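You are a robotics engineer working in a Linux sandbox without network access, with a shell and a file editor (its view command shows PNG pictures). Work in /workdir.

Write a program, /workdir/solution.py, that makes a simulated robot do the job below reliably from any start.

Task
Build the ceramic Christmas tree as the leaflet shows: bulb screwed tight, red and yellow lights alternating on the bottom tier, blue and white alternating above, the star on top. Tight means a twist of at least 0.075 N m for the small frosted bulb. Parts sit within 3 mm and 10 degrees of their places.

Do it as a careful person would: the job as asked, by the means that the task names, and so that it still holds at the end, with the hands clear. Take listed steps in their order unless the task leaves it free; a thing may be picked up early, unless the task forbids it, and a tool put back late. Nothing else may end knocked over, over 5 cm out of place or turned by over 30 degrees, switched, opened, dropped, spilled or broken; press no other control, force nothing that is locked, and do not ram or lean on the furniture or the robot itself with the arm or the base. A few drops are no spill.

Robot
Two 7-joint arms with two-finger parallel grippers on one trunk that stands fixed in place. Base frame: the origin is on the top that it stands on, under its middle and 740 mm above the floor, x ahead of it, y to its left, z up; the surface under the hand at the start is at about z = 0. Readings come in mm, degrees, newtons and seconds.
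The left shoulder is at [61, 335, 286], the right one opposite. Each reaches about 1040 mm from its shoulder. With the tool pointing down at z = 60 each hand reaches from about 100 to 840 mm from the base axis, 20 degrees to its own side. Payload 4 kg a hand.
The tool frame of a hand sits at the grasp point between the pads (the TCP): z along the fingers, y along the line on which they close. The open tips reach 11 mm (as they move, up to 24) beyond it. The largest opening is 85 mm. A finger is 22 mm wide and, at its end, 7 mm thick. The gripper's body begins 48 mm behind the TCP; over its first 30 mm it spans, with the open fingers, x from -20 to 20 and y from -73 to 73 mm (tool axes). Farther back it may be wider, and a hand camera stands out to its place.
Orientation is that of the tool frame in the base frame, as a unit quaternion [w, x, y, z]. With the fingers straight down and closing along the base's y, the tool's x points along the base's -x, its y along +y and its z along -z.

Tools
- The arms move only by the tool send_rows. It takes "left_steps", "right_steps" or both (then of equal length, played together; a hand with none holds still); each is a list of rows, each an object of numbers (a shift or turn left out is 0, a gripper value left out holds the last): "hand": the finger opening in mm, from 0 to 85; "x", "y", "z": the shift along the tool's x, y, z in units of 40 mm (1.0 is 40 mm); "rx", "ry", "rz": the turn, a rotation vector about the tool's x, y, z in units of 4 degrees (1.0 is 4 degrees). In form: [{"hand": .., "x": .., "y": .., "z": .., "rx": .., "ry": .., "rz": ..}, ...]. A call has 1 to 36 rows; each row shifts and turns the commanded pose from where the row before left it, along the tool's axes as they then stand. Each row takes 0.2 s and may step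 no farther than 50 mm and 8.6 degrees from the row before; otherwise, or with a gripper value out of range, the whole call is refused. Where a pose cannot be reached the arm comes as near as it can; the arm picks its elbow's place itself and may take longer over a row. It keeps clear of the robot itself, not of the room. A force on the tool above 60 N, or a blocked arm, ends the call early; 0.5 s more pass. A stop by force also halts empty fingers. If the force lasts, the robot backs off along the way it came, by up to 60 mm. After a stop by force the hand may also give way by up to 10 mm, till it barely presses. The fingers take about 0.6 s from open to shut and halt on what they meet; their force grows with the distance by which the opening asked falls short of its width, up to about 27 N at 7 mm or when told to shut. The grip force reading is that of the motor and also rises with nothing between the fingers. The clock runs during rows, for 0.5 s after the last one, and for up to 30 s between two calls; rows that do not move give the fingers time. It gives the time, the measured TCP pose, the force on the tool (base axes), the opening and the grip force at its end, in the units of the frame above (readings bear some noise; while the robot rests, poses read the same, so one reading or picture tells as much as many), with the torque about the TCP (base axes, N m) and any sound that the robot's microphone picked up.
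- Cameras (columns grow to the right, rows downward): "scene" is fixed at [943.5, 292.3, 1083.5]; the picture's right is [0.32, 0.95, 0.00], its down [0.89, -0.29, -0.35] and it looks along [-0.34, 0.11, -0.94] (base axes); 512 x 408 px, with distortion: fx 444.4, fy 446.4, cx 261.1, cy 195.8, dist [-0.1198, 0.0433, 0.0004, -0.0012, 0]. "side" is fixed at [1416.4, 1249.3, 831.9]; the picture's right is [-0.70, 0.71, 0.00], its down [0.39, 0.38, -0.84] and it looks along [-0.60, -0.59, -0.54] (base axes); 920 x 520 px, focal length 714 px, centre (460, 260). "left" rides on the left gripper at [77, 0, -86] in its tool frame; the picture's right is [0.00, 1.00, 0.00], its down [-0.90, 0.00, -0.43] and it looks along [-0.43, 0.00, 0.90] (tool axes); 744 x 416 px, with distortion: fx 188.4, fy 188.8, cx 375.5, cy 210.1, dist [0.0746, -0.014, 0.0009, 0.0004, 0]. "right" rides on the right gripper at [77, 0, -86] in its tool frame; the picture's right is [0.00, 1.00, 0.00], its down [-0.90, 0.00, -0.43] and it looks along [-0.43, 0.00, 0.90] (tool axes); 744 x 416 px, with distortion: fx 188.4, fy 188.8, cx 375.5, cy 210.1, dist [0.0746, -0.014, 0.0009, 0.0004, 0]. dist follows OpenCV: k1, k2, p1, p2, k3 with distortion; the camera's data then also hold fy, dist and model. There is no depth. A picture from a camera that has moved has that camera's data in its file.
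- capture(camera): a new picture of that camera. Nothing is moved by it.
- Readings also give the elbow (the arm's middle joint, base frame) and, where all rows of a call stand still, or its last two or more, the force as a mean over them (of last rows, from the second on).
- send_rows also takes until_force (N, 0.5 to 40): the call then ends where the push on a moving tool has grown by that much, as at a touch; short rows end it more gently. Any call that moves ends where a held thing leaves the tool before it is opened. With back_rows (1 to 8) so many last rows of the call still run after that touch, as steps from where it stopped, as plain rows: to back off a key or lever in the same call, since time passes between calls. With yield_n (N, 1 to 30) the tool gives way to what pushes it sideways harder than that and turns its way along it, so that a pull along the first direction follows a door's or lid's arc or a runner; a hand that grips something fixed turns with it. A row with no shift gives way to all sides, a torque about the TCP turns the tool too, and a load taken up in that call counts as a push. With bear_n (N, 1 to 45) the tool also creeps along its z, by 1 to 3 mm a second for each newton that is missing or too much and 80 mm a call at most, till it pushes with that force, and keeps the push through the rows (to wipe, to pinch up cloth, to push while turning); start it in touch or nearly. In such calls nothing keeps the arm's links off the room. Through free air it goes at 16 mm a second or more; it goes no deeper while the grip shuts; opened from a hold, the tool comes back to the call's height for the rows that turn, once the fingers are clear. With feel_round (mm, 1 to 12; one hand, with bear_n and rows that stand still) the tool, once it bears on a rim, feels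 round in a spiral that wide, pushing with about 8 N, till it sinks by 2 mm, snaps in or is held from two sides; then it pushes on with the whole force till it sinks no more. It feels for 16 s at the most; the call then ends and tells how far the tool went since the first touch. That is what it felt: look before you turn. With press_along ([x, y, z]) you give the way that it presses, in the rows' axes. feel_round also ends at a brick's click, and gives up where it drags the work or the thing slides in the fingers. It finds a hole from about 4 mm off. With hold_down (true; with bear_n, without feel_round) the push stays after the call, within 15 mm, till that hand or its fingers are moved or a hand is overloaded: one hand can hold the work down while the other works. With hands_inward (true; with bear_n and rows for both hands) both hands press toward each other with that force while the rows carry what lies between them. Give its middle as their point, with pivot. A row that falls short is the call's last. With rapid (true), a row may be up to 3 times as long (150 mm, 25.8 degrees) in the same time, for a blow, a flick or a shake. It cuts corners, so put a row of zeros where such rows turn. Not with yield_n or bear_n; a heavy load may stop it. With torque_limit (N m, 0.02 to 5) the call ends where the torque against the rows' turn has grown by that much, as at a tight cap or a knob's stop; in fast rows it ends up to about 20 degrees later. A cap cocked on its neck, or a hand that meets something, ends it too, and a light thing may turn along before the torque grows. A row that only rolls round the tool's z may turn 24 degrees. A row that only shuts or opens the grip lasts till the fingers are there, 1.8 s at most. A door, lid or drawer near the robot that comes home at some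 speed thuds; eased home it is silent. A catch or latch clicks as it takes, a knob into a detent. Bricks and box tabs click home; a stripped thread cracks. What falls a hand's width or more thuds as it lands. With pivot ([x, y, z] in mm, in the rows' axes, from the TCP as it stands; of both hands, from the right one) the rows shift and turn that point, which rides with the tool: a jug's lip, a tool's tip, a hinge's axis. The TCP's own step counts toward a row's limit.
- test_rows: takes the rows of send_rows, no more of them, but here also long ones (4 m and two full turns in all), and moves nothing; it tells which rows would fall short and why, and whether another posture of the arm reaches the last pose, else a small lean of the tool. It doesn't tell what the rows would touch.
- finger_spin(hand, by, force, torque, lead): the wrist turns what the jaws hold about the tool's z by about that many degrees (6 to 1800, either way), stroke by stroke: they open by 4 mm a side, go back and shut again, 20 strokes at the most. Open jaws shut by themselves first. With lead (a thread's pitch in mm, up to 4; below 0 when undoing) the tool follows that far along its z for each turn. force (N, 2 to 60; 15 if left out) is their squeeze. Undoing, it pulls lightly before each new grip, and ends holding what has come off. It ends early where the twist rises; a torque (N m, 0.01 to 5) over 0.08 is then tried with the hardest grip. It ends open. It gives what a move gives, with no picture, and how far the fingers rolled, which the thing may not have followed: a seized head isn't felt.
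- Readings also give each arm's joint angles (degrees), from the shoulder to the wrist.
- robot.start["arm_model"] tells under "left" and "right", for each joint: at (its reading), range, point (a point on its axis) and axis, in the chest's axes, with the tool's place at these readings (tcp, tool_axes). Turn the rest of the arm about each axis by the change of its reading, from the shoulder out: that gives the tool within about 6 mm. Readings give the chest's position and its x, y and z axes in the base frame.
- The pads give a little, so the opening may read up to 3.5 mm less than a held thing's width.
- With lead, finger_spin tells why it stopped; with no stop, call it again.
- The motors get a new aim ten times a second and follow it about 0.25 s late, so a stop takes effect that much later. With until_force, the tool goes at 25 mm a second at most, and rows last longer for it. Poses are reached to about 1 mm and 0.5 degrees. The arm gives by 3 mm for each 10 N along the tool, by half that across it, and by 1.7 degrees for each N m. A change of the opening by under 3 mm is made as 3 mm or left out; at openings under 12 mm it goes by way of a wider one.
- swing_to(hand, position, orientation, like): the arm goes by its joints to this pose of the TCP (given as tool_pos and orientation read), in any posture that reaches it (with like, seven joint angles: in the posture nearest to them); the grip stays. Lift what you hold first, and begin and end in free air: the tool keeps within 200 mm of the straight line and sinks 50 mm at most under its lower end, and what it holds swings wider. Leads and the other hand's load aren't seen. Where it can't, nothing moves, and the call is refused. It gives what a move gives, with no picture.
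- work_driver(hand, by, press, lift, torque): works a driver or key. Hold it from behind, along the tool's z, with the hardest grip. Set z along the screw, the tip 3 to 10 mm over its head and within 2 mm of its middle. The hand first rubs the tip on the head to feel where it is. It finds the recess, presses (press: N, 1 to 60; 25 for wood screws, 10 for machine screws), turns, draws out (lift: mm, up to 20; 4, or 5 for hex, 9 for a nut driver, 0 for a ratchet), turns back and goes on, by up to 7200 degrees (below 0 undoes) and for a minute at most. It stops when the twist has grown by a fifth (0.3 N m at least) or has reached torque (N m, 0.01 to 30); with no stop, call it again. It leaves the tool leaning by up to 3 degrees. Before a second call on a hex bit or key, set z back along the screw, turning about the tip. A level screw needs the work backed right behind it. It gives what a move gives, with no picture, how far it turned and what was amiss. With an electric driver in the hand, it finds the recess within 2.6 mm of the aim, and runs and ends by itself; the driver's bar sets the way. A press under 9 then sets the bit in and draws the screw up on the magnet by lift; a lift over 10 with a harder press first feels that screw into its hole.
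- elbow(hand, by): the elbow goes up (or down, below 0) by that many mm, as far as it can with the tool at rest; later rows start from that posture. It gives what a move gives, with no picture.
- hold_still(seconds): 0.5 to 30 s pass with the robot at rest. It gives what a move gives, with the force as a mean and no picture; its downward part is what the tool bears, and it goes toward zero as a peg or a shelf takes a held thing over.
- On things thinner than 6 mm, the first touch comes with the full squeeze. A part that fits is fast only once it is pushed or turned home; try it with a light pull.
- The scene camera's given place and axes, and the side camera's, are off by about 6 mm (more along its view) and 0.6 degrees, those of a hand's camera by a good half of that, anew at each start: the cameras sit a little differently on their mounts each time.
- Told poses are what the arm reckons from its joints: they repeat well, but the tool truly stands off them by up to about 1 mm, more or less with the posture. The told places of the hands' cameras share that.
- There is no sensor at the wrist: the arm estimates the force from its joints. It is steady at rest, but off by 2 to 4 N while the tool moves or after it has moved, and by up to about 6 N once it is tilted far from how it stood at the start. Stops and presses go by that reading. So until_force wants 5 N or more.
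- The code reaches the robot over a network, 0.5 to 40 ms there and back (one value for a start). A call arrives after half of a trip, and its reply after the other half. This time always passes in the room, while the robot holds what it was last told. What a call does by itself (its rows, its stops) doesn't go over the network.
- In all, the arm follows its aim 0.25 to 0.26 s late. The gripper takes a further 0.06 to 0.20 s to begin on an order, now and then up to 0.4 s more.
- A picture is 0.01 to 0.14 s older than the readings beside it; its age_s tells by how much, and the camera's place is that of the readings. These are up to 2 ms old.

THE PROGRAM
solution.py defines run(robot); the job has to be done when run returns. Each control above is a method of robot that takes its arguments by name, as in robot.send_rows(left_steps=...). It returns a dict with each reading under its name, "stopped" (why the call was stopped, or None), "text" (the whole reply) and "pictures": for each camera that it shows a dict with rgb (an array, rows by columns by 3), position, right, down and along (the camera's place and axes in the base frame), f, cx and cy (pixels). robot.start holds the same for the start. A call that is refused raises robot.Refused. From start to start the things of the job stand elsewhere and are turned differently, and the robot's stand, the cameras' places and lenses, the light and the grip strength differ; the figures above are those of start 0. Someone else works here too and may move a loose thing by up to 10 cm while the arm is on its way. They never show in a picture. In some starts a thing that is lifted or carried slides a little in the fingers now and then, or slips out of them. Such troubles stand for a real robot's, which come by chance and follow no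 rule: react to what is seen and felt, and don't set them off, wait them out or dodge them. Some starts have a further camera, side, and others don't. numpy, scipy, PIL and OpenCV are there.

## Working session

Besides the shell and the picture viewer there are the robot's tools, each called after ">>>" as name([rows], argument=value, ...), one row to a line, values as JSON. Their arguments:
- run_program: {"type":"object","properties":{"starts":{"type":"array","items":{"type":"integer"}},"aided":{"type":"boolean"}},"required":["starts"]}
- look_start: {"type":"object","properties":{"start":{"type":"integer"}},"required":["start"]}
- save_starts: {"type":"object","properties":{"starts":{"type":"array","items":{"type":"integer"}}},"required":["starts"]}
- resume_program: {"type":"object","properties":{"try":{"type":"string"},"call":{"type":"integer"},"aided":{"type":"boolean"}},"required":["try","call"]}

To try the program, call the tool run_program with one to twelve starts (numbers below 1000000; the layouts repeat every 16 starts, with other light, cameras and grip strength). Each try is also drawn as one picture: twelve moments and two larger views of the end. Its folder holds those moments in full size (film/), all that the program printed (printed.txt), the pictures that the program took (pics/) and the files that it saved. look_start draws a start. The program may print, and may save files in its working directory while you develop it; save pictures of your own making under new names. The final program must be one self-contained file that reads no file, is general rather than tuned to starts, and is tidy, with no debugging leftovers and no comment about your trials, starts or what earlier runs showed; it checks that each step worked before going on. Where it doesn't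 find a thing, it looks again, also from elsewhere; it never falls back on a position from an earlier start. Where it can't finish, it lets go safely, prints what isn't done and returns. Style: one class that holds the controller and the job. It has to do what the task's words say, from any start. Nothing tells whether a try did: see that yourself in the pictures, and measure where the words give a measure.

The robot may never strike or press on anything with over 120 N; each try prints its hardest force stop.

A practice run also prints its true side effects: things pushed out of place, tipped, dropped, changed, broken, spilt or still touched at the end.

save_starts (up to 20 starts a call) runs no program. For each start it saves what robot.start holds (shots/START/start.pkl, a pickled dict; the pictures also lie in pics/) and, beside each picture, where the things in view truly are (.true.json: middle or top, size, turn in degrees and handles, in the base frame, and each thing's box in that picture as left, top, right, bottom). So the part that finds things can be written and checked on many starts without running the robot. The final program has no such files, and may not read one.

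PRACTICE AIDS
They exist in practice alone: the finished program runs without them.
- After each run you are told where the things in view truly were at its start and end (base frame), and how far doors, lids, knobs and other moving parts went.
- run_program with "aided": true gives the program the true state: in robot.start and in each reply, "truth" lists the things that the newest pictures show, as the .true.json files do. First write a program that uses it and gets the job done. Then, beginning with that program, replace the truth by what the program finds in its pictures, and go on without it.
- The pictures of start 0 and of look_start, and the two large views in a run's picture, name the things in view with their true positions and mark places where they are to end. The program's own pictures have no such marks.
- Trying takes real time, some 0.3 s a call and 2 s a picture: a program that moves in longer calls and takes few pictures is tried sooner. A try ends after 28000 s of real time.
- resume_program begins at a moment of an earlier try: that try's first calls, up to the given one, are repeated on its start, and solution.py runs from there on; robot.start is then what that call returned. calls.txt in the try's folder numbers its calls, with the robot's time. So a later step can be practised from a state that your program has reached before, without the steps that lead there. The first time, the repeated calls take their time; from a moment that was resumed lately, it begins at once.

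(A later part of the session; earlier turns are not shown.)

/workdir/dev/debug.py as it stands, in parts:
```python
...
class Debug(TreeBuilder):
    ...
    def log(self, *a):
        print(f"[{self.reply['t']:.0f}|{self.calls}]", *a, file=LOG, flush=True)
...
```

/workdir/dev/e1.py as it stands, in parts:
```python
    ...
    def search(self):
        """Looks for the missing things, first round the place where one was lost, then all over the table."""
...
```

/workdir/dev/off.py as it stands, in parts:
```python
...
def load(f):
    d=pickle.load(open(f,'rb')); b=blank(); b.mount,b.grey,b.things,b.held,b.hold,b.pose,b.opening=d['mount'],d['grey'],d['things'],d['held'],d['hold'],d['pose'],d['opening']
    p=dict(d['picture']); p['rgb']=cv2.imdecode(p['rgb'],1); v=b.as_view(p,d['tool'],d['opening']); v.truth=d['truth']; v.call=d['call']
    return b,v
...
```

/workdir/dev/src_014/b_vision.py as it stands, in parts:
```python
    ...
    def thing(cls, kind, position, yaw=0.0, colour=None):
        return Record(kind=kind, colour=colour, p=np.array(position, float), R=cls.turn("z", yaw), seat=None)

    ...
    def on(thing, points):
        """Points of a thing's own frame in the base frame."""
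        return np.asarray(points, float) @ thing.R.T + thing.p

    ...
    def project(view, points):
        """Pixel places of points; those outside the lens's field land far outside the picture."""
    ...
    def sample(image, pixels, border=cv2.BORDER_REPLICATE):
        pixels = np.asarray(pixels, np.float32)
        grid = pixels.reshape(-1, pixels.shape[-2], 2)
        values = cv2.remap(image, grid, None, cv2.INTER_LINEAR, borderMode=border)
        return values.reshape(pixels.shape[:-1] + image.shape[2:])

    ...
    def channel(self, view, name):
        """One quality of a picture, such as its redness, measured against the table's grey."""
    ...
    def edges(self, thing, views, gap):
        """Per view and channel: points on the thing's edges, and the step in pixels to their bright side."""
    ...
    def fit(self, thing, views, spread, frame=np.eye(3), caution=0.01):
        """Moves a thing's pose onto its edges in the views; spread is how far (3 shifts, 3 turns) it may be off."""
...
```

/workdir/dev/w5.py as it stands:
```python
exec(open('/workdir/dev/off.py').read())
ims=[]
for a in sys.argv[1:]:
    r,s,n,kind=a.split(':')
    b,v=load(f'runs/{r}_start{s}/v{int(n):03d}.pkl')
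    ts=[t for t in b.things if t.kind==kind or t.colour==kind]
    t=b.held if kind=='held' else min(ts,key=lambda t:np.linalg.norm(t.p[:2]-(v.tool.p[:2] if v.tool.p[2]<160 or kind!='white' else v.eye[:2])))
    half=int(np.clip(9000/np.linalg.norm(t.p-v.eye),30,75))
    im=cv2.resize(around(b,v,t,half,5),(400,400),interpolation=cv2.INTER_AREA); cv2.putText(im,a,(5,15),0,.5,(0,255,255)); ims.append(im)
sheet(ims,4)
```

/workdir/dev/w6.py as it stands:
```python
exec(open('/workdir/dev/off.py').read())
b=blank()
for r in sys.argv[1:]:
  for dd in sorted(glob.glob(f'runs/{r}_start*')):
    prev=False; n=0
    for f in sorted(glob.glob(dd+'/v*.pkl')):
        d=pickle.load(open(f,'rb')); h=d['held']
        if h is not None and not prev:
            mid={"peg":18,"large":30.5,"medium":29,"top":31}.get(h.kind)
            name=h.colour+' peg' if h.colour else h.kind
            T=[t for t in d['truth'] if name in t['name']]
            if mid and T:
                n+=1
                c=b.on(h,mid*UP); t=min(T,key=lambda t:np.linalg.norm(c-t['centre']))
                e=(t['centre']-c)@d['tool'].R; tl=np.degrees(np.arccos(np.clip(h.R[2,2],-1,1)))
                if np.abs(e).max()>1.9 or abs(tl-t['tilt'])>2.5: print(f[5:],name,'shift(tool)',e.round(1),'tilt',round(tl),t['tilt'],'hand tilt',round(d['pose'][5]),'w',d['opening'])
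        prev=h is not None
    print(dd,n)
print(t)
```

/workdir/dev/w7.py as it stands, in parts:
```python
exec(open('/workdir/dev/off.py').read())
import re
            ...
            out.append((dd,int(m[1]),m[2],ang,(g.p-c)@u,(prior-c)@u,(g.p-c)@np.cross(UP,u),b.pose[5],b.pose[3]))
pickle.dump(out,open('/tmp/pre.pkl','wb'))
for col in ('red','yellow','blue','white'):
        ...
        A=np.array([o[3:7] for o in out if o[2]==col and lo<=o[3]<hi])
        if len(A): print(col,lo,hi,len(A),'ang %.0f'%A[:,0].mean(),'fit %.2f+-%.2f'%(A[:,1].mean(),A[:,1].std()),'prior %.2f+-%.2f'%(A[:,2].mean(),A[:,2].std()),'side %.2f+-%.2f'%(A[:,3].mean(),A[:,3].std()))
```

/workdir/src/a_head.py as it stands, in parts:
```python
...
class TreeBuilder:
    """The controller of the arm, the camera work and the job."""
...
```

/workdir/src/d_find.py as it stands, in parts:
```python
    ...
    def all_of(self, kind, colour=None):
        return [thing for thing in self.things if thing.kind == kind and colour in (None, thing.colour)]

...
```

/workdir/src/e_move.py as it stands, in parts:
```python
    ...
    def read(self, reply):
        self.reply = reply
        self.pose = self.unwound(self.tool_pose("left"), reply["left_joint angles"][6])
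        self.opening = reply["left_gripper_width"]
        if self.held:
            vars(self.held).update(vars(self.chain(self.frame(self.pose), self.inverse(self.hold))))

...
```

View /workdir/v/a.png

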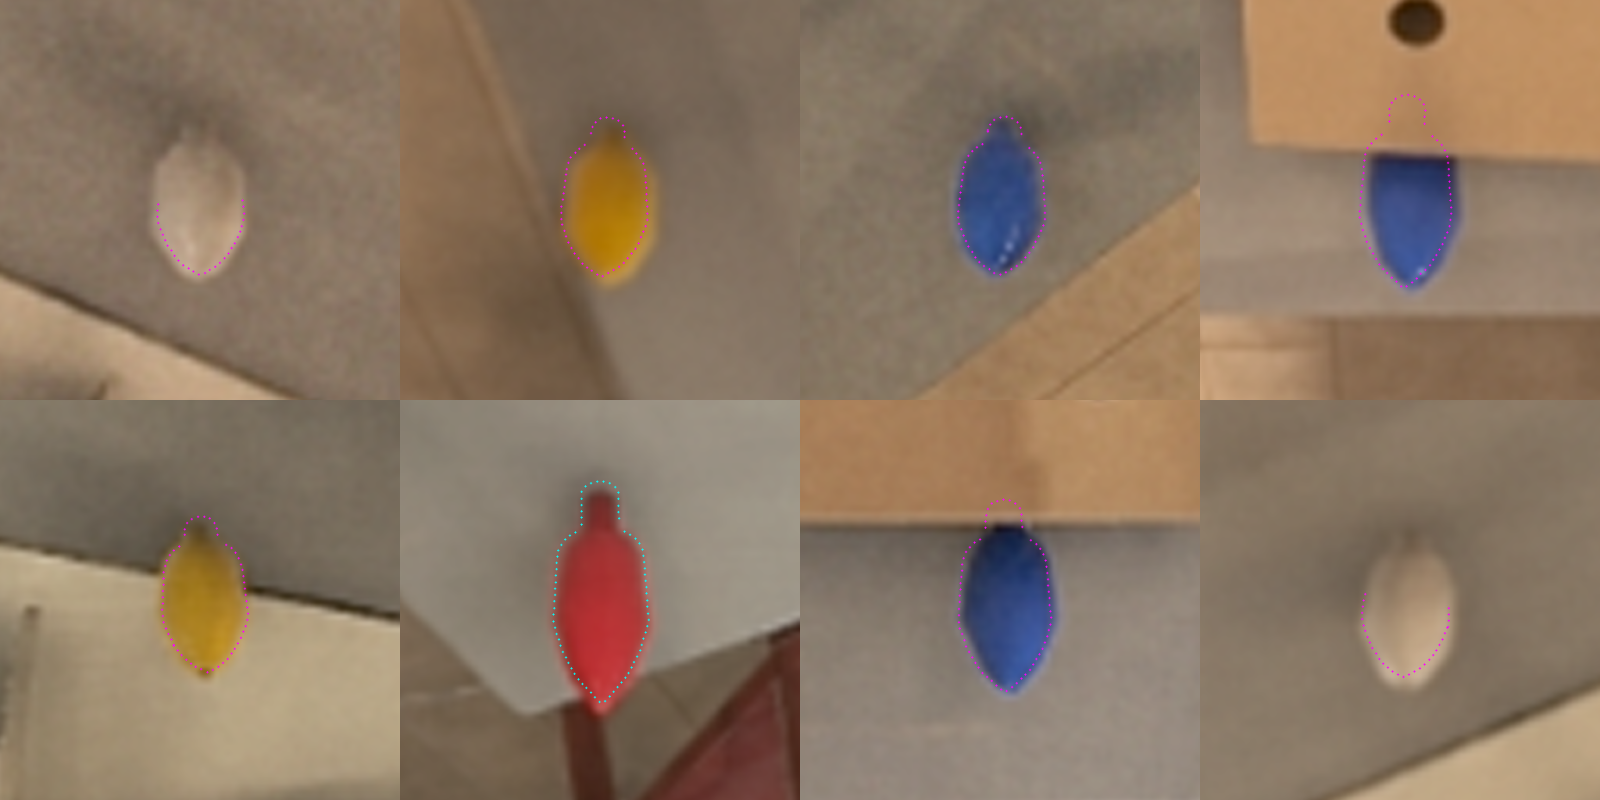

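```bash
cd /workdir && export OMP_NUM_THREADS=1 && cat > dev/w8.py <<'E'
exec(open('/workdir/dev/off.py').read())
out=pickle.load(open('/tmp/pre.pkl','rb'))
# radial offset of the real edge from the model edge, by height along the peg
from collections import defaultdict
acc=defaultdict(list)
for o in out:
    if o[3]<20: continue
    b,v=load(f'{o[0]}/v{o[1]:03d}.pkl')
    t=min(b.all_of('peg',o[2]),key=lambda t:np.linalg.norm(t.p[:2]-v.tool.p[:2]))
    T=min([q for q in v.truth if o[2] in q['name']],key=lambda q:np.linalg.norm(t.p[:2]-q['centre'][:2]))
    c=np.array(T['centre']); c=(c+t.p)/2; g=b.thing('peg',(c[0],c[1],0),0,t.colour)
    mm=np.linalg.norm(v.eye-c)/188
    s=c-v.eye; u=s*(1,1,0)/np.hypot(*s[:2])
    for view,name,P,st in b.edges(g,[v],1.0):
        px=b.project(v,b.on(g,P)); im=b.channel(v,name)
        offs=np.arange(-3,3.01,.25)
        prof=np.array([b.sample(im,(px+st*(k+.5))[None])[0]-b.sample(im,(px+st*(k-.5))[None])[0] for k in offs])
        k=offs[prof.argmax(0)]
        for p,kk,h in zip(P,k,prof.max(0)):
            if abs(kk)<2.9:
                r=np.hypot(*p[:2]); d=(p@u)/max(r,1e-3)
                acc[(o[2]=='white',int(p[2]//3*3),r>3 or p[2]>20,'far' if d>.5 else 'near' if d<-.5 else 'side')].append(-kk*mm)
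for k in sorted(acc):
    if len(acc[k])>15: print(k,len(acc[k]),'%.2f +- %.2f'%(np.median(acc[k]),np.std(acc[k])))
E
python3 dev/w8.py
```

```text
(False, 0, np.False_, 'near') 369 -1.51 +- 0.60
(False, 0, np.False_, 'side') 100 -0.47 +- 0.83
(False, 3, np.False_, 'side') 16 0.00 +- 0.52
(False, 12, np.True_, 'near') 439 -0.76 +- 0.61
(False, 12, np.True_, 'side') 558 -0.51 +- 0.56
(False, 15, np.True_, 'side') 225 -0.25 +- 0.53
(False, 18, np.True_, 'side') 211 -0.25 +- 0.48
(False, 21, np.True_, 'far') 21 -0.25 +- 0.45
(False, 21, np.True_, 'side') 755 -0.49 +- 0.53
(False, 24, np.True_, 'far') 59 -0.25 +- 0.45
(False, 24, np.True_, 'side') 159 -0.25 +- 0.60
(False, 27, np.True_, 'far') 323 -0.25 +- 0.51
(False, 27, np.True_, 'side') 114 0.00 +- 0.54
(False, 30, np.True_, 'far') 476 -0.25 +- 0.60
(False, 30, np.True_, 'side') 33 0.44 +- 0.52
(False, 33, np.True_, 'far') 56 0.47 +- 0.57
(False, 36, np.True_, 'far') 17 0.23 +- 0.63
(True, 18, np.True_, 'side') 43 0.47 +- 0.52
(True, 21, np.True_, 'side') 148 0.47 +- 0.61
(True, 24, np.True_, 'side') 48 0.48 +- 0.52
(True, 27, np.True_, 'far') 54 0.25 +- 0.59
(True, 27, np.True_, 'side') 47 0.48 +- 0.46
(True, 30, np.True_, 'far') 102 0.26 +- 0.70
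(True, 33, np.True_, 'far') 29 0.72 +- 0.48
```

```bash
cd /workdir && python3 - <<'E'
import re,glob,numpy as np
from collections import defaultdict
acc=defaultdict(list)
for f in sorted(glob.glob('runs/01[4-8]_start*/log.txt')):
    L=open(f).read().split('\n'); state='?'
    for l in L:
        if 'PICK' in l: state='pre'+('-lying' if 'lying' in l else ''); continue
        if ' insert ' in l: state='post-'+l.split('insert')[1].split()[0]; continue
        m=re.search(r'v(\d+) (refit|held) (\w+) seen (\S+?)/(\S+) d \[(.*?)\]',l)
        if m:
            d=np.array(m[6].split(),float)
            k=m[3]; k='peg' if k in('redpeg','yellowpeg','bluepeg') else k
            st=state if m[2]=='refit' else 'held'
            acc[k,st].append((float(m[4]),np.linalg.norm(d),f[5:-8]+':'+m[1]))
            if m[2]=='refit': state='host' if state.startswith('pre') or state=='host' else state if state.startswith('post') and k in('large','medium','tray') and 0 else 'other' if state.startswith('post') else state
for k in sorted(acc):
    A=np.array([a[:2] for a in acc[k]])
    print(k,len(A),'seen',np.nanpercentile(A[:,0],[0,5,25,50]).round(2),'d',np.percentile(A[:,1],[50,90,100]).round(1), [a[2] for a in acc[k] if a[1]>4][:6])
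E
grep -n "TROUBLE" runs/018_start10/log.txt | head -4; grep -n "bluepeg" runs/018_start10/log.txt | head -30
```

```text
('base', 'host') 34 seen [0.71 0.75 0.8  0.88] d [0.9 1.5 3.3] []
('base', 'other') 13 seen [0.93 0.93 0.96 0.98] d [0.9 1.4 1.5] []
('bulb', 'held') 33 seen [0.92 0.93 0.94 0.95] d [1.4 2.5 2.8] []
('bulb', 'post-None') 16 seen [0.98 0.98 0.99 1.  ] d [2.6 3.4 3.7] []
('bulb', 'post-base') 17 seen [0.53 0.55 0.59 0.61] d [3.9 5.3 5.9] ['014_start1:42', '014_start15:20', '014_start2:20', '014_start4:42', '018_start13:17', '018_start3:20']
('bulb', 'pre') 4 seen [0.13 0.16 0.26 0.36] d [0. 0. 0.] []
('bulb', 'pre-lying') 48 seen [0.2  0.45 0.99 1.  ] d [0.6 1.1 5.7] ['018_start4:95']
('large', 'held') 23 seen [0.69 0.71 0.73 0.74] d [0.5 1.  3.3] []
('large', 'host') 104 seen [0.71 0.82 0.97 0.98] d [0.9 2.1 7.3] ['018_start3:68']
('large', 'other') 18 seen [0.72 0.73 0.8  0.95] d [0.4 0.8 1.1] []
('large', 'post-base') 15 seen [0.89 0.89 0.89 0.9 ] d [0.7 1.3 1.6] []
('large', 'post-large') 14 seen [0.63 0.65 0.71 0.97] d [0.7 2.  4.3] ['018_start3:64']
('large', 'pre') 15 seen [0.83 0.84 0.84 0.86] d [0.4 0.9 1.3] []
('medium', 'held') 21 seen [0.75 0.77 0.79 0.82] d [0.5 1.  1.8] []
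('medium', 'host') 99 seen [0.12 0.64 0.76 0.88] d [1.6 2.6 5.8] ['018_start1:71']
('medium', 'other') 18 seen [0.63 0.64 0.66 0.68] d [0.5 1.8 2.1] []
('medium', 'post-large') 14 seen [0.72 0.73 0.76 0.78] d [0.9 1.3 1.5] []
('medium', 'post-medium') 7 seen [0.7  0.72 0.76 0.78] d [0.4 2.3 4.4] ['018_start9:82']
('medium', 'pre') 15 seen [0.07 0.52 0.76 0.79] d [0.4 0.6 2.7] []
('peg', 'held') 213 seen [0.3  0.74 0.9  0.96] d [ 0.8  2.3 18.9] ['018_start1:74', '018_start1:109', '018_start1:124', '018_start10:69', '018_start10:70', '018_start12:40']
('peg', 'other') 85 seen [0.58 0.87 1.   1.  ] d [ 1.2  3.1 13.4] ['018_start1:88', '018_start10:82', '018_start7:51']
('peg', 'post-None') 5 seen [1. 1. 1. 1.] d [1.1 1.6 1.8] []
('peg', 'post-large') 76 seen [0.96 1.   1.   1.  ] d [0.6 1.3 1.8] []
('peg', 'post-medium') 34 seen [0.37 0.73 1.   1.  ] d [0.8 1.4 3.1] []
('peg', 'post-tray') 13 seen [0.79 0.81 1.   1.  ] d [0.9 2.2 2.7] []
('peg', 'pre') 147 seen [0.23 0.98 1.   1.  ] d [0.6 1.5 5.6] ['018_start7:52', '018_start7:72']
('peg', 'pre-lying') 12 seen [0.   0.55 1.   1.  ] d [0.9 1.5 1.6] []
('star', 'held') 9 seen [0.96 0.97 1.   1.  ] d [0.7 1.  1.5] []
('star', 'other') 4 seen [0.99 0.99 1.   1.  ] d [1.  1.2 1.2] []
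('star', 'post-top') 9 seen [1. 1. 1. 1.] d [1.1 1.7 1.9] []
('star', 'pre') 9 seen [0.99 0.99 0.99 1.  ] d [0.7 1.2 1.3] []
('top', 'held') 14 seen [0.92 0.93 0.94 0.95] d [0.6 0.9 1.6] []
('top', 'host') 9 seen [0.89 0.91 0.93 0.94] d [0.6 0.7 0.7] []
('top', 'post-medium') 9 seen [0.89 0.9  0.94 0.95] d [0.7 1.2 1.2] []
('top', 'pre') 10 seen [0.91 0.91 0.92 0.93] d [0.4 0.8 0.8] []
('tray', 'host') 24 seen [0.99 0.99 1.   1.  ] d [0.3 0.6 0.7] []
('tray', 'post-tray') 4 seen [1. 1. 1. 1.] d [0.2 0.4 0.4] []
('whitepeg', 'held') 58 seen [0.76 0.88 0.93 0.96] d [ 1.   2.3 13.1] ['018_start8:58', '018_start8:59']
('whitepeg', 'other') 26 seen [0.92 0.93 0.99 1.  ] d [1.1 3.9 5.1] ['018_start8:87', '018_start8:95', '018_start8:103']
('whitepeg', 'post-None') 1 seen [1. 1. 1. 1.] d [0.6 0.6 0.6] []
('whitepeg', 'post-medium') 41 seen [0.78 0.85 0.98 1.  ] d [0.8 2.  3.5] []
('whitepeg', 'post-tray') 6 seen [1. 1. 1. 1.] d [1.4 1.9 1.9] []
('whitepeg', 'pre') 49 seen [0.91 1.   1.   1.  ] d [0.7 1.8 4.7] ['018_start8:88', '018_start8:96', '018_start8:104']
('whitepeg', 'pre-lying') 9 seen [1. 1. 1. 1.] d [0.4 0.7 1.3] []
163:[669|395] TROUBLE the peg sits askew [ 426.9  441.   164.7 -181.    -0.2   -8. ] j [-25.  16.  -8. 118.  -0.  38.  20.]
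166:[677|398] TROUBLE the peg isn't where it was [498.6 456.4 181.4 -32.   -0.3  14. ] j [  -9.   23.   21.  106.  -27.   49. -103.]
168:[697|417] TROUBLE the peg offers no grip [508.3 342.5 163.7 -62.2   0.1  -7.8] j [  14.   30.   16.   95.   -1.   59. -117.]
170:[710|428] TROUBLE the peg offers no grip [500.7 472.9 163.7 -62.5   0.2  -7.9] j [  0.  31.  20.  95.  -3.  57. -99.]
111:[526|291] PICK bluepeg [470.8 586.    0. ]  pose [ 470.  584.   40. -105.    0.  -14.] cost 2.4 open 24.4
112:[531|295]   v61 refit bluepeg seen 1.00/2.2 d [ 0.5 -0.   0. ] [0. 0. 0.] err [-0.7 -0.1  0. ] truetilt 0
113:[541|302]   v62 held bluepeg seen 0.96/1.7 d [ 0.2 -0.2 -1. ] [-0.   1.3  0. ] err [-0.4 -0.5  1.2] truetilt 0 w 11.9
117:[548|307]   v63 refit bluepeg seen 1.00/2.8 d [-0.2 -0.2  0. ] [0. 0. 0.] err [-0.4 -0.2 -1. ] truetilt 0
118:[548|307] PICK bluepeg [727.8 694.2   0. ]  pose [ 726.  691.   41. -120.    0.  -24.] cost 2.6 open 24.4
119:[552|310]   v64 refit bluepeg seen 1.00/2.4 d [-0.7 -0.5  0. ] [0. 0. 0.] err [-0.9 -0.3  0. ] truetilt 0
120:[565|318]   v65 held bluepeg seen 0.97/1.7 d [0.8 0.2 0.4] [0.  2.3 0. ] err [-0.9 -0.2 -0.3] truetilt 1 w 12.5
124:[572|323]   v66 refit bluepeg seen 1.00/2.6 d [-0.6  0.5  0. ] [ 0.  0. -0.] err [-0.2  0.1  1. ] truetilt 0
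125:[572|323] PICK bluepeg [628.  805.8   0. ]  pose [628. 802.  41.  90.   0.  24.] cost 3.4 open 24.4
126:[580|328]   v67 refit bluepeg seen 0.99/2.2 d [0.1 0.9 0. ] [0. 0. 0.] err [-0.9  1.7  0. ] truetilt 0
127:[592|336]   v68 held bluepeg seen 0.90/1.3 d [-0.8 -0.3 -0.2] [ 0.3 -1.6  0. ] err [-2.3 -0.3 -0. ] truetilt 1 w 12.5
131:[595|339]   v69 held bluepeg seen 0.70/1.0 d [-12.9   0.1   0. ] [  0.3 -25.6  -0.1] err [-5.8 -0.1  3.8] truetilt 1 w 12.5
134:[600|343]   v70 held bluepeg seen 0.97/1.7 d [15.   0.2 -0.7] [-0.2 27.4 -0. ] err [-3.3 -0.6 -5.5] truetilt 27 w 12.5
138:[610|350]   v71 refit bluepeg seen 0.73/1.4 d [-0.2 -0.1  0. ] [0. 0. 0.] err [-11.5   0.1 -10. ] truetilt 9
158:[666|391]   v80 refit bluepeg seen 1.00/2.4 d [ 0.2 -0.3  0. ] [ 0.  0. -0.] err [-0.6 -0.2 -0. ] truetilt 0
162:[669|395]   v82 refit bluepeg seen 0.58/1.0 d [-3.7 12.7  0. ] [ 0.  0. -0.] err [-82.5 -28.6  -0. ] truetilt 0
164:[670|396] PICK bluepeg [507.5 451.4  88. ]  pose [499. 457. 126. -32.  -0.  14.] cost 7.9 open 24.4
165:[677|398]   v83 refit bluepeg seen 0.23/0.3 d [0. 0. 0.] [ 0.  0. -0.] err [-82.5 -28.6  -0. ] truetilt 0
167:[697|417] STOCK 3 missing [] cpu 1 ['bluepeg [501.2 581.4   6.2] 1.00']
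169:[710|428] STOCK 3 missing [] cpu 1 ['bluepeg [501.3 581.2   6.2] 1.00']
171:[719|436] STOCK 3 missing [] cpu 1 ['bluepeg [501.5 581.2   6.2] 1.00']
173:[728|444] STOCK 3 missing [] cpu 1 ['bluepeg [501.3 581.    6.2] 1.00']
175:[737|452] STOCK 3 missing [] cpu 1 ['bluepeg [501.4 581.3   6.2] 1.00']
177:[746|460] STOCK 3 missing [] cpu 1 ['bluepeg [501.4 581.1   6.2] 1.00']
```

```bash
cd /workdir && grep -h -E "held" runs/018_start*/log.txt -H | python3 -c "
import sys,re,numpy as np
for l in sys.stdin:
    m=re.search(r'seen (\S+?)/(\S+) d \[(.*?)\]',l)
    d=np.array(m[3].split(),float)
    if np.linalg.norm(d)>2.6 or (float(m[1])<.85 and 'peg' in l): print(l[9:].strip().replace('/log.txt',''))
"; export OMP_NUM_THREADS=1; python3 dev/w6.py 014 018 | grep -v "^runs" | head -40
```

```text
start1:[331|170]   v38 held yellowpeg seen 0.86/1.2 d [-3.4 -0.  -0.6] [  0.  -13.1  -0. ] err [-0.9 -0.9  0.9] truetilt 3 w 12.4
start1:[585|352]   v74 held bluepeg seen 0.87/1.3 d [-6.9  0.3 -3.5] [ -0.1 -23.7   0. ] err [-0.3  0.3 -0.9] truetilt 0 w 12.1
start1:[685|436]   v94 held bluepeg seen 0.65/1.0 d [-0.2 -0.3  1.3] [ 0.  -1.6 -0. ] err [ 0.7  0.9 -1.5] truetilt 1 w 12.4
start1:[745|482]   v109 held bluepeg seen 0.84/1.4 d [-8.1  0.2 -8. ] [  0.2 -23.2  -0. ] err [-2.5  2.2 -0.6] truetilt 2 w 12.4
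start1:[810|526]   v124 held bluepeg seen 0.74/1.3 d [ -2.4   0.3 -18.7] [  0. -38.  -0.] err [ 2.5 -7.5  2.2] truetilt 3 w 12.1
start10:[595|339]   v69 held bluepeg seen 0.70/1.0 d [-12.9   0.1   0. ] [  0.3 -25.6  -0.1] err [-5.8 -0.1  3.8] truetilt 1 w 12.5
start10:[600|343]   v70 held bluepeg seen 0.97/1.7 d [15.   0.2 -0.7] [-0.2 27.4 -0. ] err [-3.3 -0.6 -5.5] truetilt 27 w 12.5
start12:[392|185]   v40 held redpeg seen 0.43/0.6 d [-13.3   0.    3.5] [ -0.4 -26.    0.1] err [-8.5 -0.1  2.8] truetilt 1 w 12.3
start12:[397|189]   v41 held redpeg seen 0.99/2.0 d [15.6  0.1 -5.2] [-0.1 28.4 -0. ] err [-6.1 -0.  -5.4] truetilt 27 w 12.3
start12:[404|194]   v42 held redpeg seen 0.32/0.5 d [-13.4   0.    2.4] [ -0.  -24.2   0. ] err [-16.8  -0.3  -0.5] truetilt 12 w 12.0
start12:[408|198]   v43 held redpeg seen 0.97/1.7 d [11.7  0.1 -3. ] [-0.  20.2 -0. ] err [-7.5 -0.4 -6.2] truetilt 12 w 12.0
start12:[416|203]   v44 held redpeg seen 0.37/0.5 d [-12.    0.    1.9] [  0.1 -22.7  -0. ] err [-16.8  -0.8  -2.9] truetilt 9 w 12.0
start12:[421|207]   v45 held redpeg seen 0.97/1.7 d [11.   0.  -1.6] [-0.  18.2 -0. ] err [-5.6  0.2 -5.4] truetilt 13 w 12.0
start12:[426|211]   v46 held redpeg seen 0.66/0.9 d [-7.8 -0.1  1.1] [  0.1 -17.6  -0. ] err [-6.3 -0.1  0.3] truetilt 5 w 12.0
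start12:[430|215]   v47 held redpeg seen 0.87/1.3 d [ 2.7 -0.1  0.9] [-0.1  5.4 -0. ] err [-5.8  0.2 -3.2] truetilt 12 w 12.0
start14:[284|129]   v30 held yellowpeg seen 0.83/1.1 d [0.6 0.1 0.1] [0.3 1.9 0. ] err [-0.8  0.1 -0.1] truetilt 0 w 12.0
start14:[587|343]   v68 held bluepeg seen 0.74/1.3 d [ 0.3  0.2 -0.8] [ 0.4  1.1 -0. ] err [-0.6  0.5  0.6] truetilt 0 w 12.4
start3:[252|114]   v30 held bluepeg seen 0.80/1.4 d [-5.3  0.1  1.7] [  0.  -18.8  -0. ] err [-0.   0.3 -2.9] truetilt 0 w 11.9
start3:[259|120]   v32 held bluepeg seen 0.99/1.9 d [ 3.9  0.  -2.6] [ 0.2 14.5  0. ] err [-0.3 -0.3 -0. ] truetilt 19 w 11.9
start7:[127|72]   v19 held bulb seen 0.97/2.1 d [-1.3  0.2  2.5] [-0.1 -2.4  0. ]  w 21.4
start7:[451|244]   v50 held redpeg seen 0.91/1.4 d [-9.6 -0.   7.4] [  0.3 -28.   -0.1] err [-7.1 -2.9 -7.4] truetilt 3 w 11.9
start8:[499|281]   v58 held whitepeg seen 0.92/2.1 d [-13.    0.2  -1.9] [ -0.1 -25.    0. ] err [-4.9 -3.4  1.8] truetilt 0 w 12.2
start8:[506|284]   v59 held whitepeg seen 1.00/2.6 d [9.7 0.1 6.6] [ 0.2 14.   0. ] err [ 0.5 -0.1 -5.9] truetilt 25 w 12.2
014_start11/v046.pkl yellow peg shift(tool) [-97.4  -7.1  60.5] tilt 98 90 hand tilt -58 w 24.0
014_start13/v051.pkl white peg shift(tool) [ 2.1 -0.1 -0.9] tilt 0 0 hand tilt 14 w 12.5
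014_start4/v055.pkl large shift(tool) [ 1.4 -0.3  5. ] tilt 0 0 hand tilt 0 w 52.1
014_start4/v078.pkl medium shift(tool) [-1.  -0.1  2.4] tilt 0 0 hand tilt 0 w 38.9
014_start4/v087.pkl white peg shift(tool) [ 3.1 -0.4 -1.6] tilt 0 1 hand tilt 14 w 12.5
014_start4/v097.pkl blue peg shift(tool) [ 2.3 -0.5 -1.1] tilt 0 0 hand tilt 32 w 12.5
018_start1/v053.pkl red peg shift(tool) [ 2.2  0.4 -2. ] tilt 0 1 hand tilt 14 w 12.1
018_start10/v059.pkl white peg shift(tool) [ 2.  -0.  -1.1] tilt 0 0 hand tilt 14 w 11.9
018_start10/v073.pkl top shift(tool) [ 0.8 -0.3  3.4] tilt 0 0 hand tilt 0 w 18.2
018_start12/v024.pkl yellow peg shift(tool) [ 2.1  0.7 -0.8] tilt 0 0 hand tilt 0 w 12.3
018_start12/v039.pkl red peg shift(tool) [ 3.1  0.  -1. ] tilt 0 1 hand tilt 32 w 12.3
018_start12/v062.pkl white peg shift(tool) [ 2.   0.7 -0.8] tilt 0 0 hand tilt 14 w 12.3
018_start14/v033.pkl yellow peg shift(tool) [ 2.  -0.  -0.4] tilt 0 0 hand tilt 14 w 12.4
018_start14/v056.pkl white peg shift(tool) [ 3.  -0.2 -1.3] tilt 0 0 hand tilt 14 w 12.0
018_start3/v054.pkl red peg shift(tool) [ 2.  -0.9  0.2] tilt 0 0 hand tilt 0 w 12.4
018_start3/v060.pkl red peg shift(tool) [ 0.9 -0.1 -2. ] tilt 90 90 hand tilt 25 w 12.4
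018_start3/v072.pkl white peg shift(tool) [ 3.1 -0.5 -0.8] tilt 0 0 hand tilt 14 w 12.4
018_start3/v084.pkl blue peg shift(tool) [ 2.6 -0.3 -0.4] tilt 0 0 hand tilt 0 w 12.4
018_start7/v049.pkl red peg shift(tool) [ 3.9  0.  -2.6] tilt 0 0 hand tilt 24 w 11.9
018_start9/v077.pkl medium shift(tool) [-1.1 -0.7  3.1] tilt 0 0 hand tilt 0 w 39.6
018_start9/v092.pkl blue peg shift(tool) [ 3.6  0.5 -1.3] tilt 0 1 hand tilt 14 w 12.0
{'name': 'blue peg light', 'centre': [686.0, 536.0, 131.0], 'size': [13.0, 12.0, 36.0], 'yaw': 52.0, 'tilt': 2, 'foot_top_z': [113.0, 149.0]}Traceback (most recent call last):
  File "<string>", line 5, in <module>
    d=np.array(m[3].split(),float)
               ~^^^
TypeError: 'NoneType' object is not subscriptable
```

```bash
cd /workdir && export OMP_NUM_THREADS=1 && python3 dev/w5.py 018:12:39:held 018:12:40:held 018:10:68:held 018:10:69:held 018:1:74:held 018:1:94:held 018:3:30:held 018:14:68:held 018:7:49:held 018:7:50:held 018:8:57:held 018:8:58:held; sed -n '/v39 held/,/v41 held/p' runs/018_start12/log.txt;  sed -n '/v68 held/,/v70 held/p' runs/018_start10/log.txt; sed -n '/v49 held/,/v51 /p' runs/018_start7/log.txt;  sed -n '/v57 held/,/v59 held/p' runs/018_start8/log.txt
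```

```text
[389|182]   v39 held redpeg seen 0.90/1.4 d [-0.1 -0.3  0.2] [-0.3 -0.5 -0. ] err [-3.2  0.3  0.7] truetilt 1 w 12.3
[389|182]   v39 refit large seen 0.76/1.6 d [ 1.2 -0.2  0.4] [0.  0.  0.2] err [-0.7  0.9  0.5] truetilt 0
[389|182]   insert large [ 457.  465.   82. -179.   -0.   32.] j [-6. 51. 14. 76. -2. 85. 18.]
[392|184]     poke at [ 0.5 -0.3 10.7] True
[392|185]   v40 held redpeg seen 0.43/0.6 d [-13.3   0.    3.5] [ -0.4 -26.    0.1] err [-8.5 -0.1  2.8] truetilt 1 w 12.3
[392|185]   v40 refit large seen 0.70/1.5 d [-0.2 -0.2  0. ] [0. 0. 0.] err [-0.9  0.6  0.5] truetilt 0
[397|188]     poke at [-0.7 -0.1 13.1] True
[397|189]   v41 held redpeg seen 0.99/2.0 d [15.6  0.1 -5.2] [-0.1 28.4 -0. ] err [-6.1 -0.  -5.4] truetilt 27 w 12.3
[592|336]   v68 held bluepeg seen 0.90/1.3 d [-0.8 -0.3 -0.2] [ 0.3 -1.6  0. ] err [-2.3 -0.3 -0. ] truetilt 1 w 12.5
[592|336]   v68 refit medium seen 0.76/2.0 d [0.2 0.2 0.1] [ 0.   0.  -0.7] err [-0.3 -0.7  1.1] truetilt 0
[592|336]   insert medium [514. 437. 130. 179.   0.  22.] j [-14.  47.  -8.  69.  10.  88.   6.]
[595|338]     poke at [-0.5  0.4  9.6] True
[595|339]   v69 held bluepeg seen 0.70/1.0 d [-12.9   0.1   0. ] [  0.3 -25.6  -0.1] err [-5.8 -0.1  3.8] truetilt 1 w 12.5
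[595|339]   v69 refit medium seen 0.77/1.9 d [-0.1 -0.  -0.2] [0. 0. 0.] err [-0.4 -0.7  0.9] truetilt 0
[600|342]     poke at [-0.7 -0.7 14.1] True
[600|343]   v70 held bluepeg seen 0.97/1.7 d [15.   0.2 -0.7] [-0.2 27.4 -0. ] err [-3.3 -0.6 -5.5] truetilt 27 w 12.5
[447|241]   v49 held redpeg seen 0.93/1.4 d [-0.8  0.2  1.1] [ 0.2 -2.8  0. ] err [-4.7 -1.5 -1.4] truetilt 0 w 11.9
[447|241]   v49 refit large seen 0.71/1.7 d [ 0.   0.6 -0.3] [ 0.   0.  -0.5] err [-0.3 -0.8 -0.1] truetilt 0
[447|241]   insert large [ 419.  400.   84. -166.    1.   21.] j [-35.  47. -39.  93.  22.  74. -25.]
[451|243]     poke at [ 0.1 -0.2  8.8] True
[451|244]   v50 held redpeg seen 0.91/1.4 d [-9.6 -0.   7.4] [  0.3 -28.   -0.1] err [-7.1 -2.9 -7.4] truetilt 3 w 11.9
[451|244]   v50 refit large seen 0.66/1.5 d [ 0.1 -0.1 -0.2] [ 0.  0. -0.] err [-0.2 -0.9 -0.2] truetilt 0
[456|247]     poke at [0.9 0.5 4.3] True
[458|248]     poke at [0.  0.4 4.1] True
[461|251]   v51 refit redpeg seen 0.93/1.7 d [  0.5 -10.9   0. ] [0. 0. 0.] err [14.6  4.3 54.3] truetilt 90Traceback (most recent call last):
  File "/workdir/dev/w5.py", line 8, in <module>
    half=int(np.clip(9000/np.linalg.norm(t.p-v.eye),30,75))
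                                         ^^^
AttributeError: 'NoneType' object has no attribute 'p'
```

View /workdir/v/a.png

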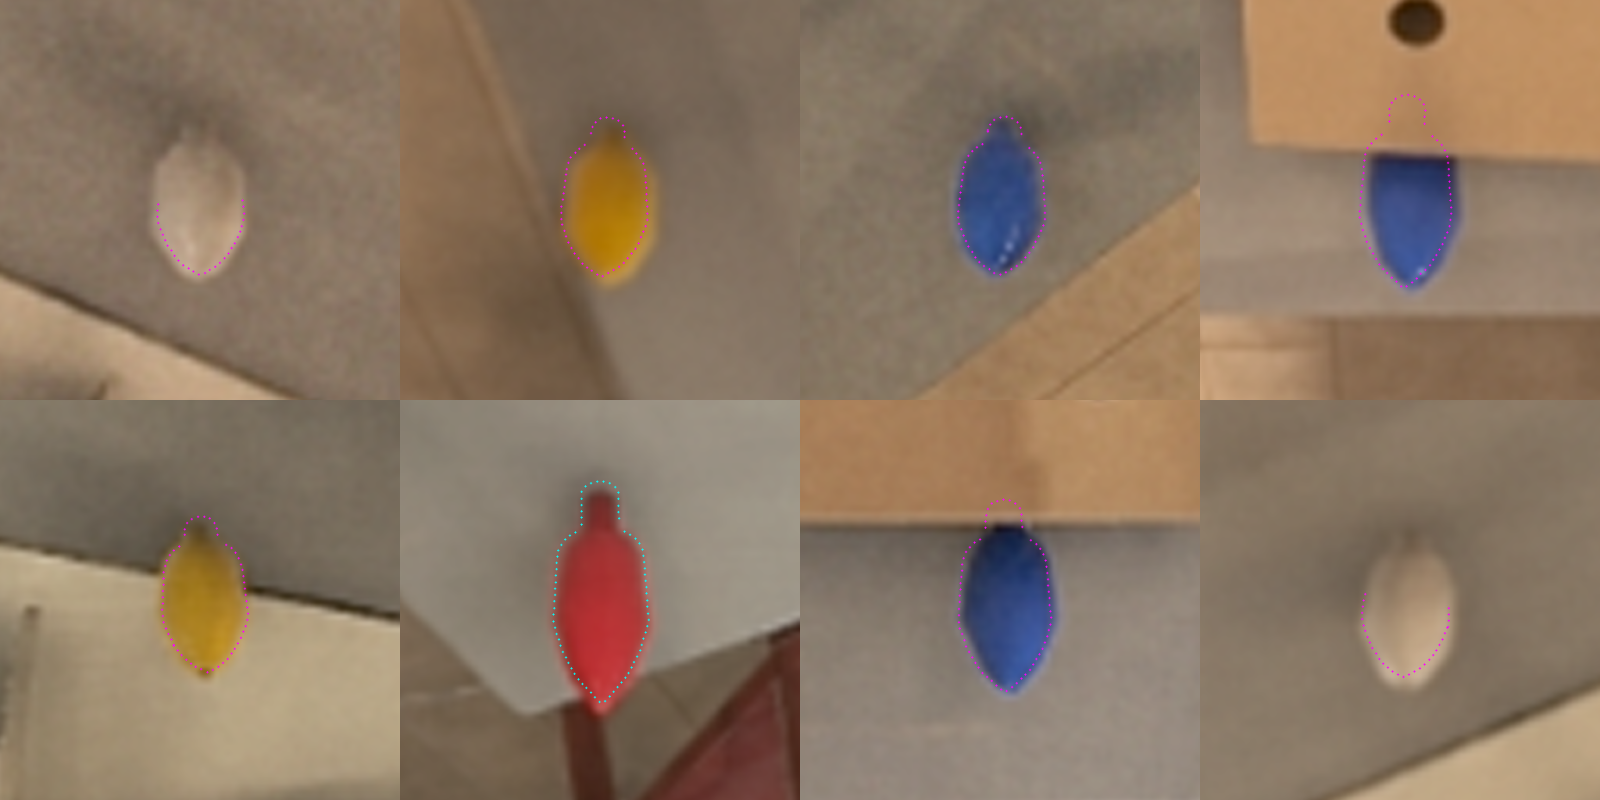

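```bash
cd /workdir && export OMP_NUM_THREADS=1 && python3 dev/w5.py 018:12:39:held 018:12:40:held 018:10:68:held 018:10:69:held 018:1:74:held 018:1:94:held 018:3:30:held 018:14:68:held 018:7:49:held 018:7:50:held 018:12:41:held 018:8:58:held;  grep -B3 -A6 "v58 held" runs/018_start8/log.txt
```

```text
[479|268]   v56 refit whitepeg seen 1.00/4.1 d [ 0.3 -0.1  0. ] [0. 0. 0.] err [ 0.3 -0.4  1.5] truetilt 0
[479|268] PICK whitepeg [661.5 627.8  10. ]  pose [661. 625.  50.  90.   0.  14.] cost 3.3 open 24.4
[486|273]   v57 refit whitepeg seen 1.00/3.6 d [0.2 0.1 0. ] [0. 0. 0.] err [-0.3  1.9 -1. ] truetilt 0
[499|281]   v58 held whitepeg seen 0.92/2.1 d [-13.    0.2  -1.9] [ -0.1 -25.    0. ] err [-4.9 -3.4  1.8] truetilt 0 w 12.2
[499|281]   v58 refit medium seen 0.73/1.9 d [ 1.2  2.2 -1.3] [ 0.   0.  -2.7] err [-0.2  0.1  0.2] truetilt 0
[506|284]   v59 held whitepeg seen 1.00/2.6 d [9.7 0.1 6.6] [ 0.2 14.   0. ] err [ 0.5 -0.1 -5.9] truetilt 25 w 12.2
[506|284]   v59 refit medium seen 0.87/1.9 d [ 1.1 -0.6 -0.1] [ 0.   0.  -1.2] err [ 0.9 -0.4  0.1] truetilt 0
[512|286]   v60 held whitepeg seen 0.89/1.6 d [-0.2  0.1 -1.3] [ 0.2  0.7 -0. ] err [-0.7 -0.7 -4.7] truetilt 11 w 12.2
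[512|286]   v60 refit medium seen 0.96/2.4 d [-1.   0.2  0.5] [0.  0.  1.3] err [-0.1 -0.2  0.7] truetilt 0
[512|286]   insert medium [ 524.  415.  133. -149.    1.    4.] j [-11.  32.   0.  92.  -2.  59. -17.]
```

View /workdir/v/a.png

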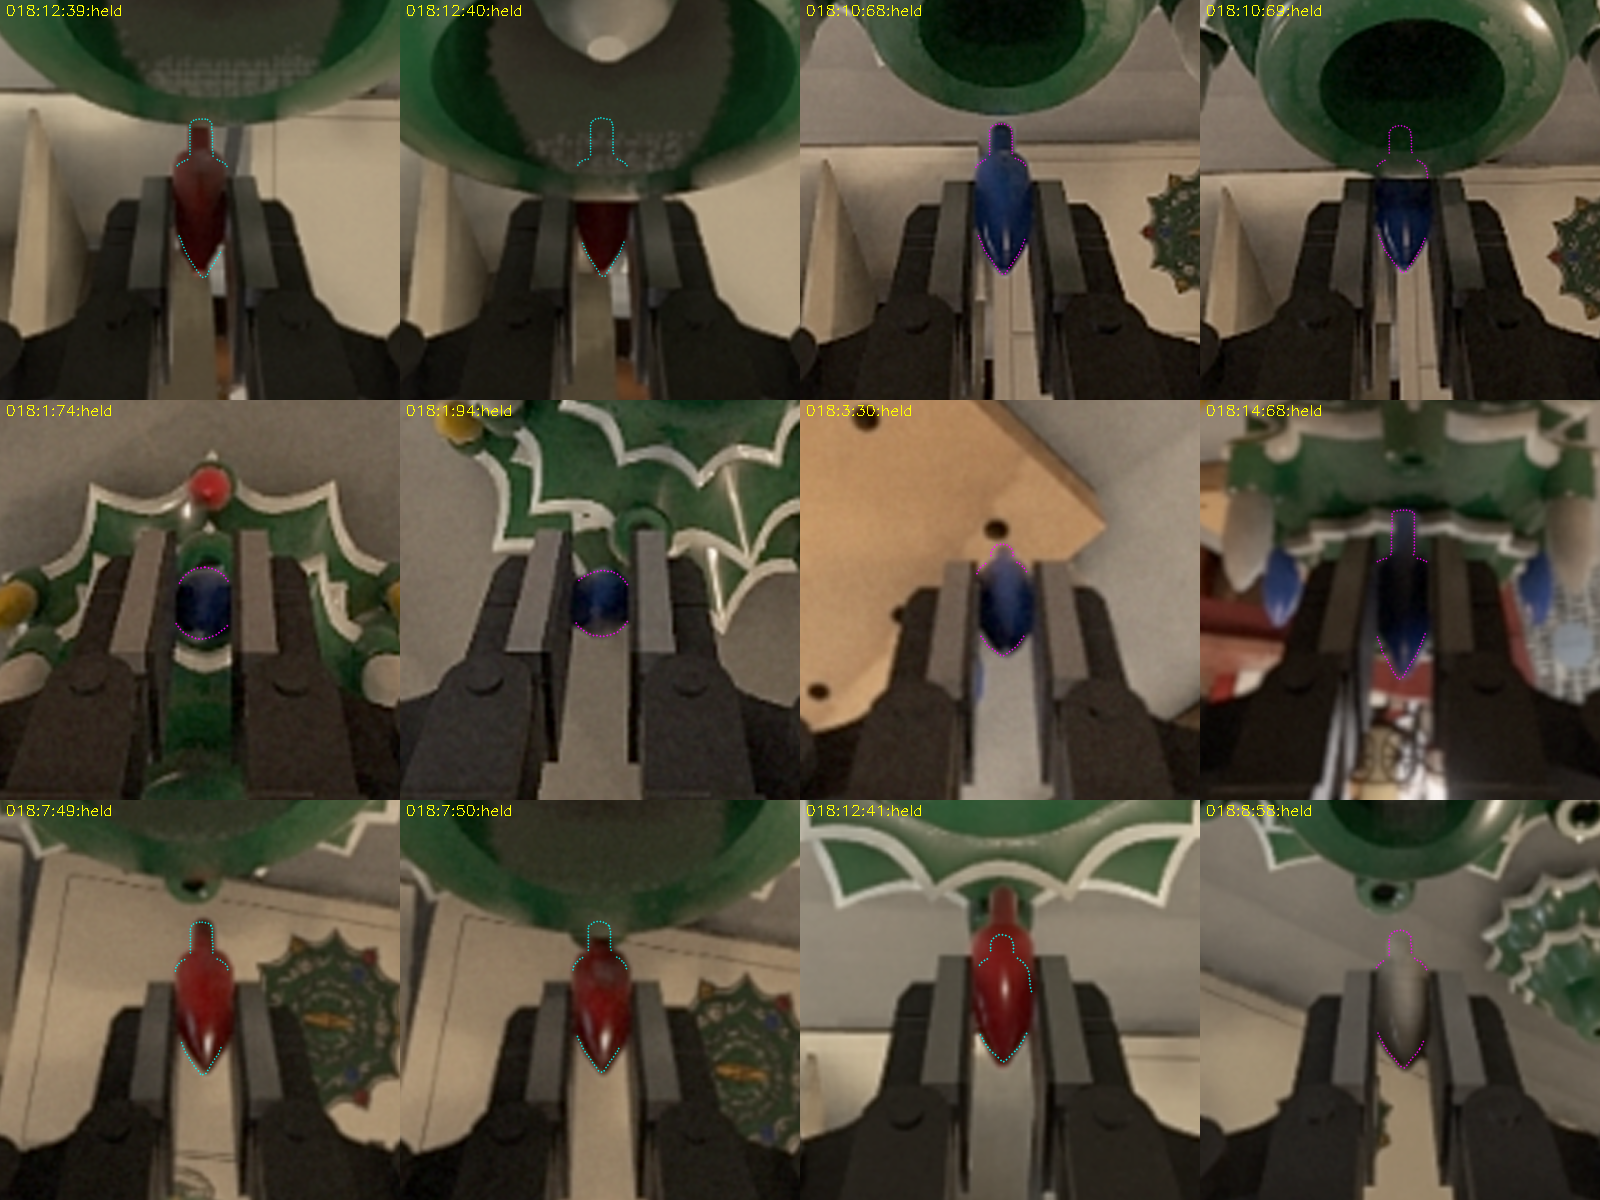

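```bash
cd /workdir && export OMP_NUM_THREADS=1 && cat > dev/w9.py <<'E'
exec(open('/workdir/dev/off.py').read())
out=pickle.load(open('/tmp/pre.pkl','rb'))
data=[]
for o in out:
    b,v=load(f'{o[0]}/v{o[1]:03d}.pkl')
    t=min(b.all_of('peg',o[2]),key=lambda t:np.linalg.norm(t.p[:2]-v.tool.p[:2]))
    T=min([q for q in v.truth if o[2] in q['name']],key=lambda q:np.linalg.norm(t.p[:2]-q['centre'][:2]))
    b.channel(v,o[2]); v.picture['rgb']=v.picture['rgb'][:1]
    data.append((b,v,t,np.array(T['centre']),o))
old=TreeBuilder.edges
def trial(body,low):
    global PEG_BODY
    PEG_BODY=body
    def edges(self,thing,views,gap):
        return [(v,n,p[p[:,2]>low],s[p[:,2]>low]) for v,n,p,s in old(self,thing,views,gap)]
    TreeBuilder.edges=edges
    R=[]
    for b,v,t,c,o in data:
        g=b.thing('peg',t.p,0,t.colour); b.fit(g,[v],(2,2,0,0,0,0))
        s=c-v.eye; u=s*(1,1,0)/np.hypot(*s[:2])
        R.append((o[3],(g.p-c)@u,o[2]=='white',g.seen))
    R=np.array(R); print(body,low)
    for w in (0,1):
        print('  ',w,[ '%.2f+-%.2f'%(R[m,1].mean(),R[m,1].std()) for lo,hi in ((0,8),(8,20),(20,33),(33,70)) for m in [(R[:,0]>=lo)&(R[:,0]<hi)&(R[:,2]==w)] if m.any()], R[R[:,2]==w,3].min().round(2))
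B0=((12, 5.9), (23, 6.2), (27, 5.2), (31, 3.6), (36, 0.5))
B1=((12, 5.0), (17,5.8),(23, 6.2), (27, 5.5), (31, 3.9), (36, 0.8))
B2=((12, 4.6), (17,5.8),(23, 6.2), (28, 5.4), (32, 3.8), (36.5, 0.8))
for B,low in ((B0,-1),(B0,11),(B0,19),(B1,11),(B2,11),(B1,15)): trial(B,low)
E
time python3 dev/w9.py
```

```text
((12, 5.9), (23, 6.2), (27, 5.2), (31, 3.6), (36, 0.5)) -1
   0 ['0.16+-0.13', '0.30+-0.51', '0.98+-2.46', '1.37+-0.40'] 0.82
   1 ['0.26+-0.35', '0.61+-0.37', '1.39+-0.68'] 0.91
((12, 5.9), (23, 6.2), (27, 5.2), (31, 3.6), (36, 0.5)) 11
   0 ['0.20+-0.12', '0.30+-0.51', '0.68+-2.50', '1.01+-0.45'] 0.99
   1 ['0.25+-0.35', '0.61+-0.37', '1.40+-0.69'] 0.91
((12, 5.9), (23, 6.2), (27, 5.2), (31, 3.6), (36, 0.5)) 19
   0 ['0.25+-0.18', '-0.08+-0.56', '0.18+-2.61', '0.75+-0.59'] 1.0
   1 ['0.25+-0.35', '0.61+-0.37', '1.40+-0.68'] 0.91
((12, 5.0), (17, 5.8), (23, 6.2), (27, 5.5), (31, 3.9), (36, 0.8)) 11
   0 ['0.17+-0.12', '-0.17+-0.53', '0.07+-2.55', '0.29+-0.43'] 0.98
   1 ['0.06+-0.38', '0.24+-0.37', '1.03+-0.71'] 0.8
((12, 4.6), (17, 5.8), (23, 6.2), (28, 5.4), (32, 3.8), (36.5, 0.8)) 11
   0 ['0.18+-0.11', '-0.30+-0.54', '-0.30+-2.56', '-0.26+-0.40'] 0.98
   1 ['-0.05+-0.41', '-0.16+-0.37', '0.53+-0.71'] 0.78
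((12, 5.0), (17, 5.8), (23, 6.2), (27, 5.5), (31, 3.9), (36, 0.8)) 15
   0 ['0.17+-0.12', '-0.21+-0.54', '-0.04+-2.59', '0.40+-0.49'] 0.99
   1 ['0.05+-0.39', '0.23+-0.37', '1.02+-0.70'] 0.8
real	0m14.376s
user	0m13.684s
sys	0m0.647s
```

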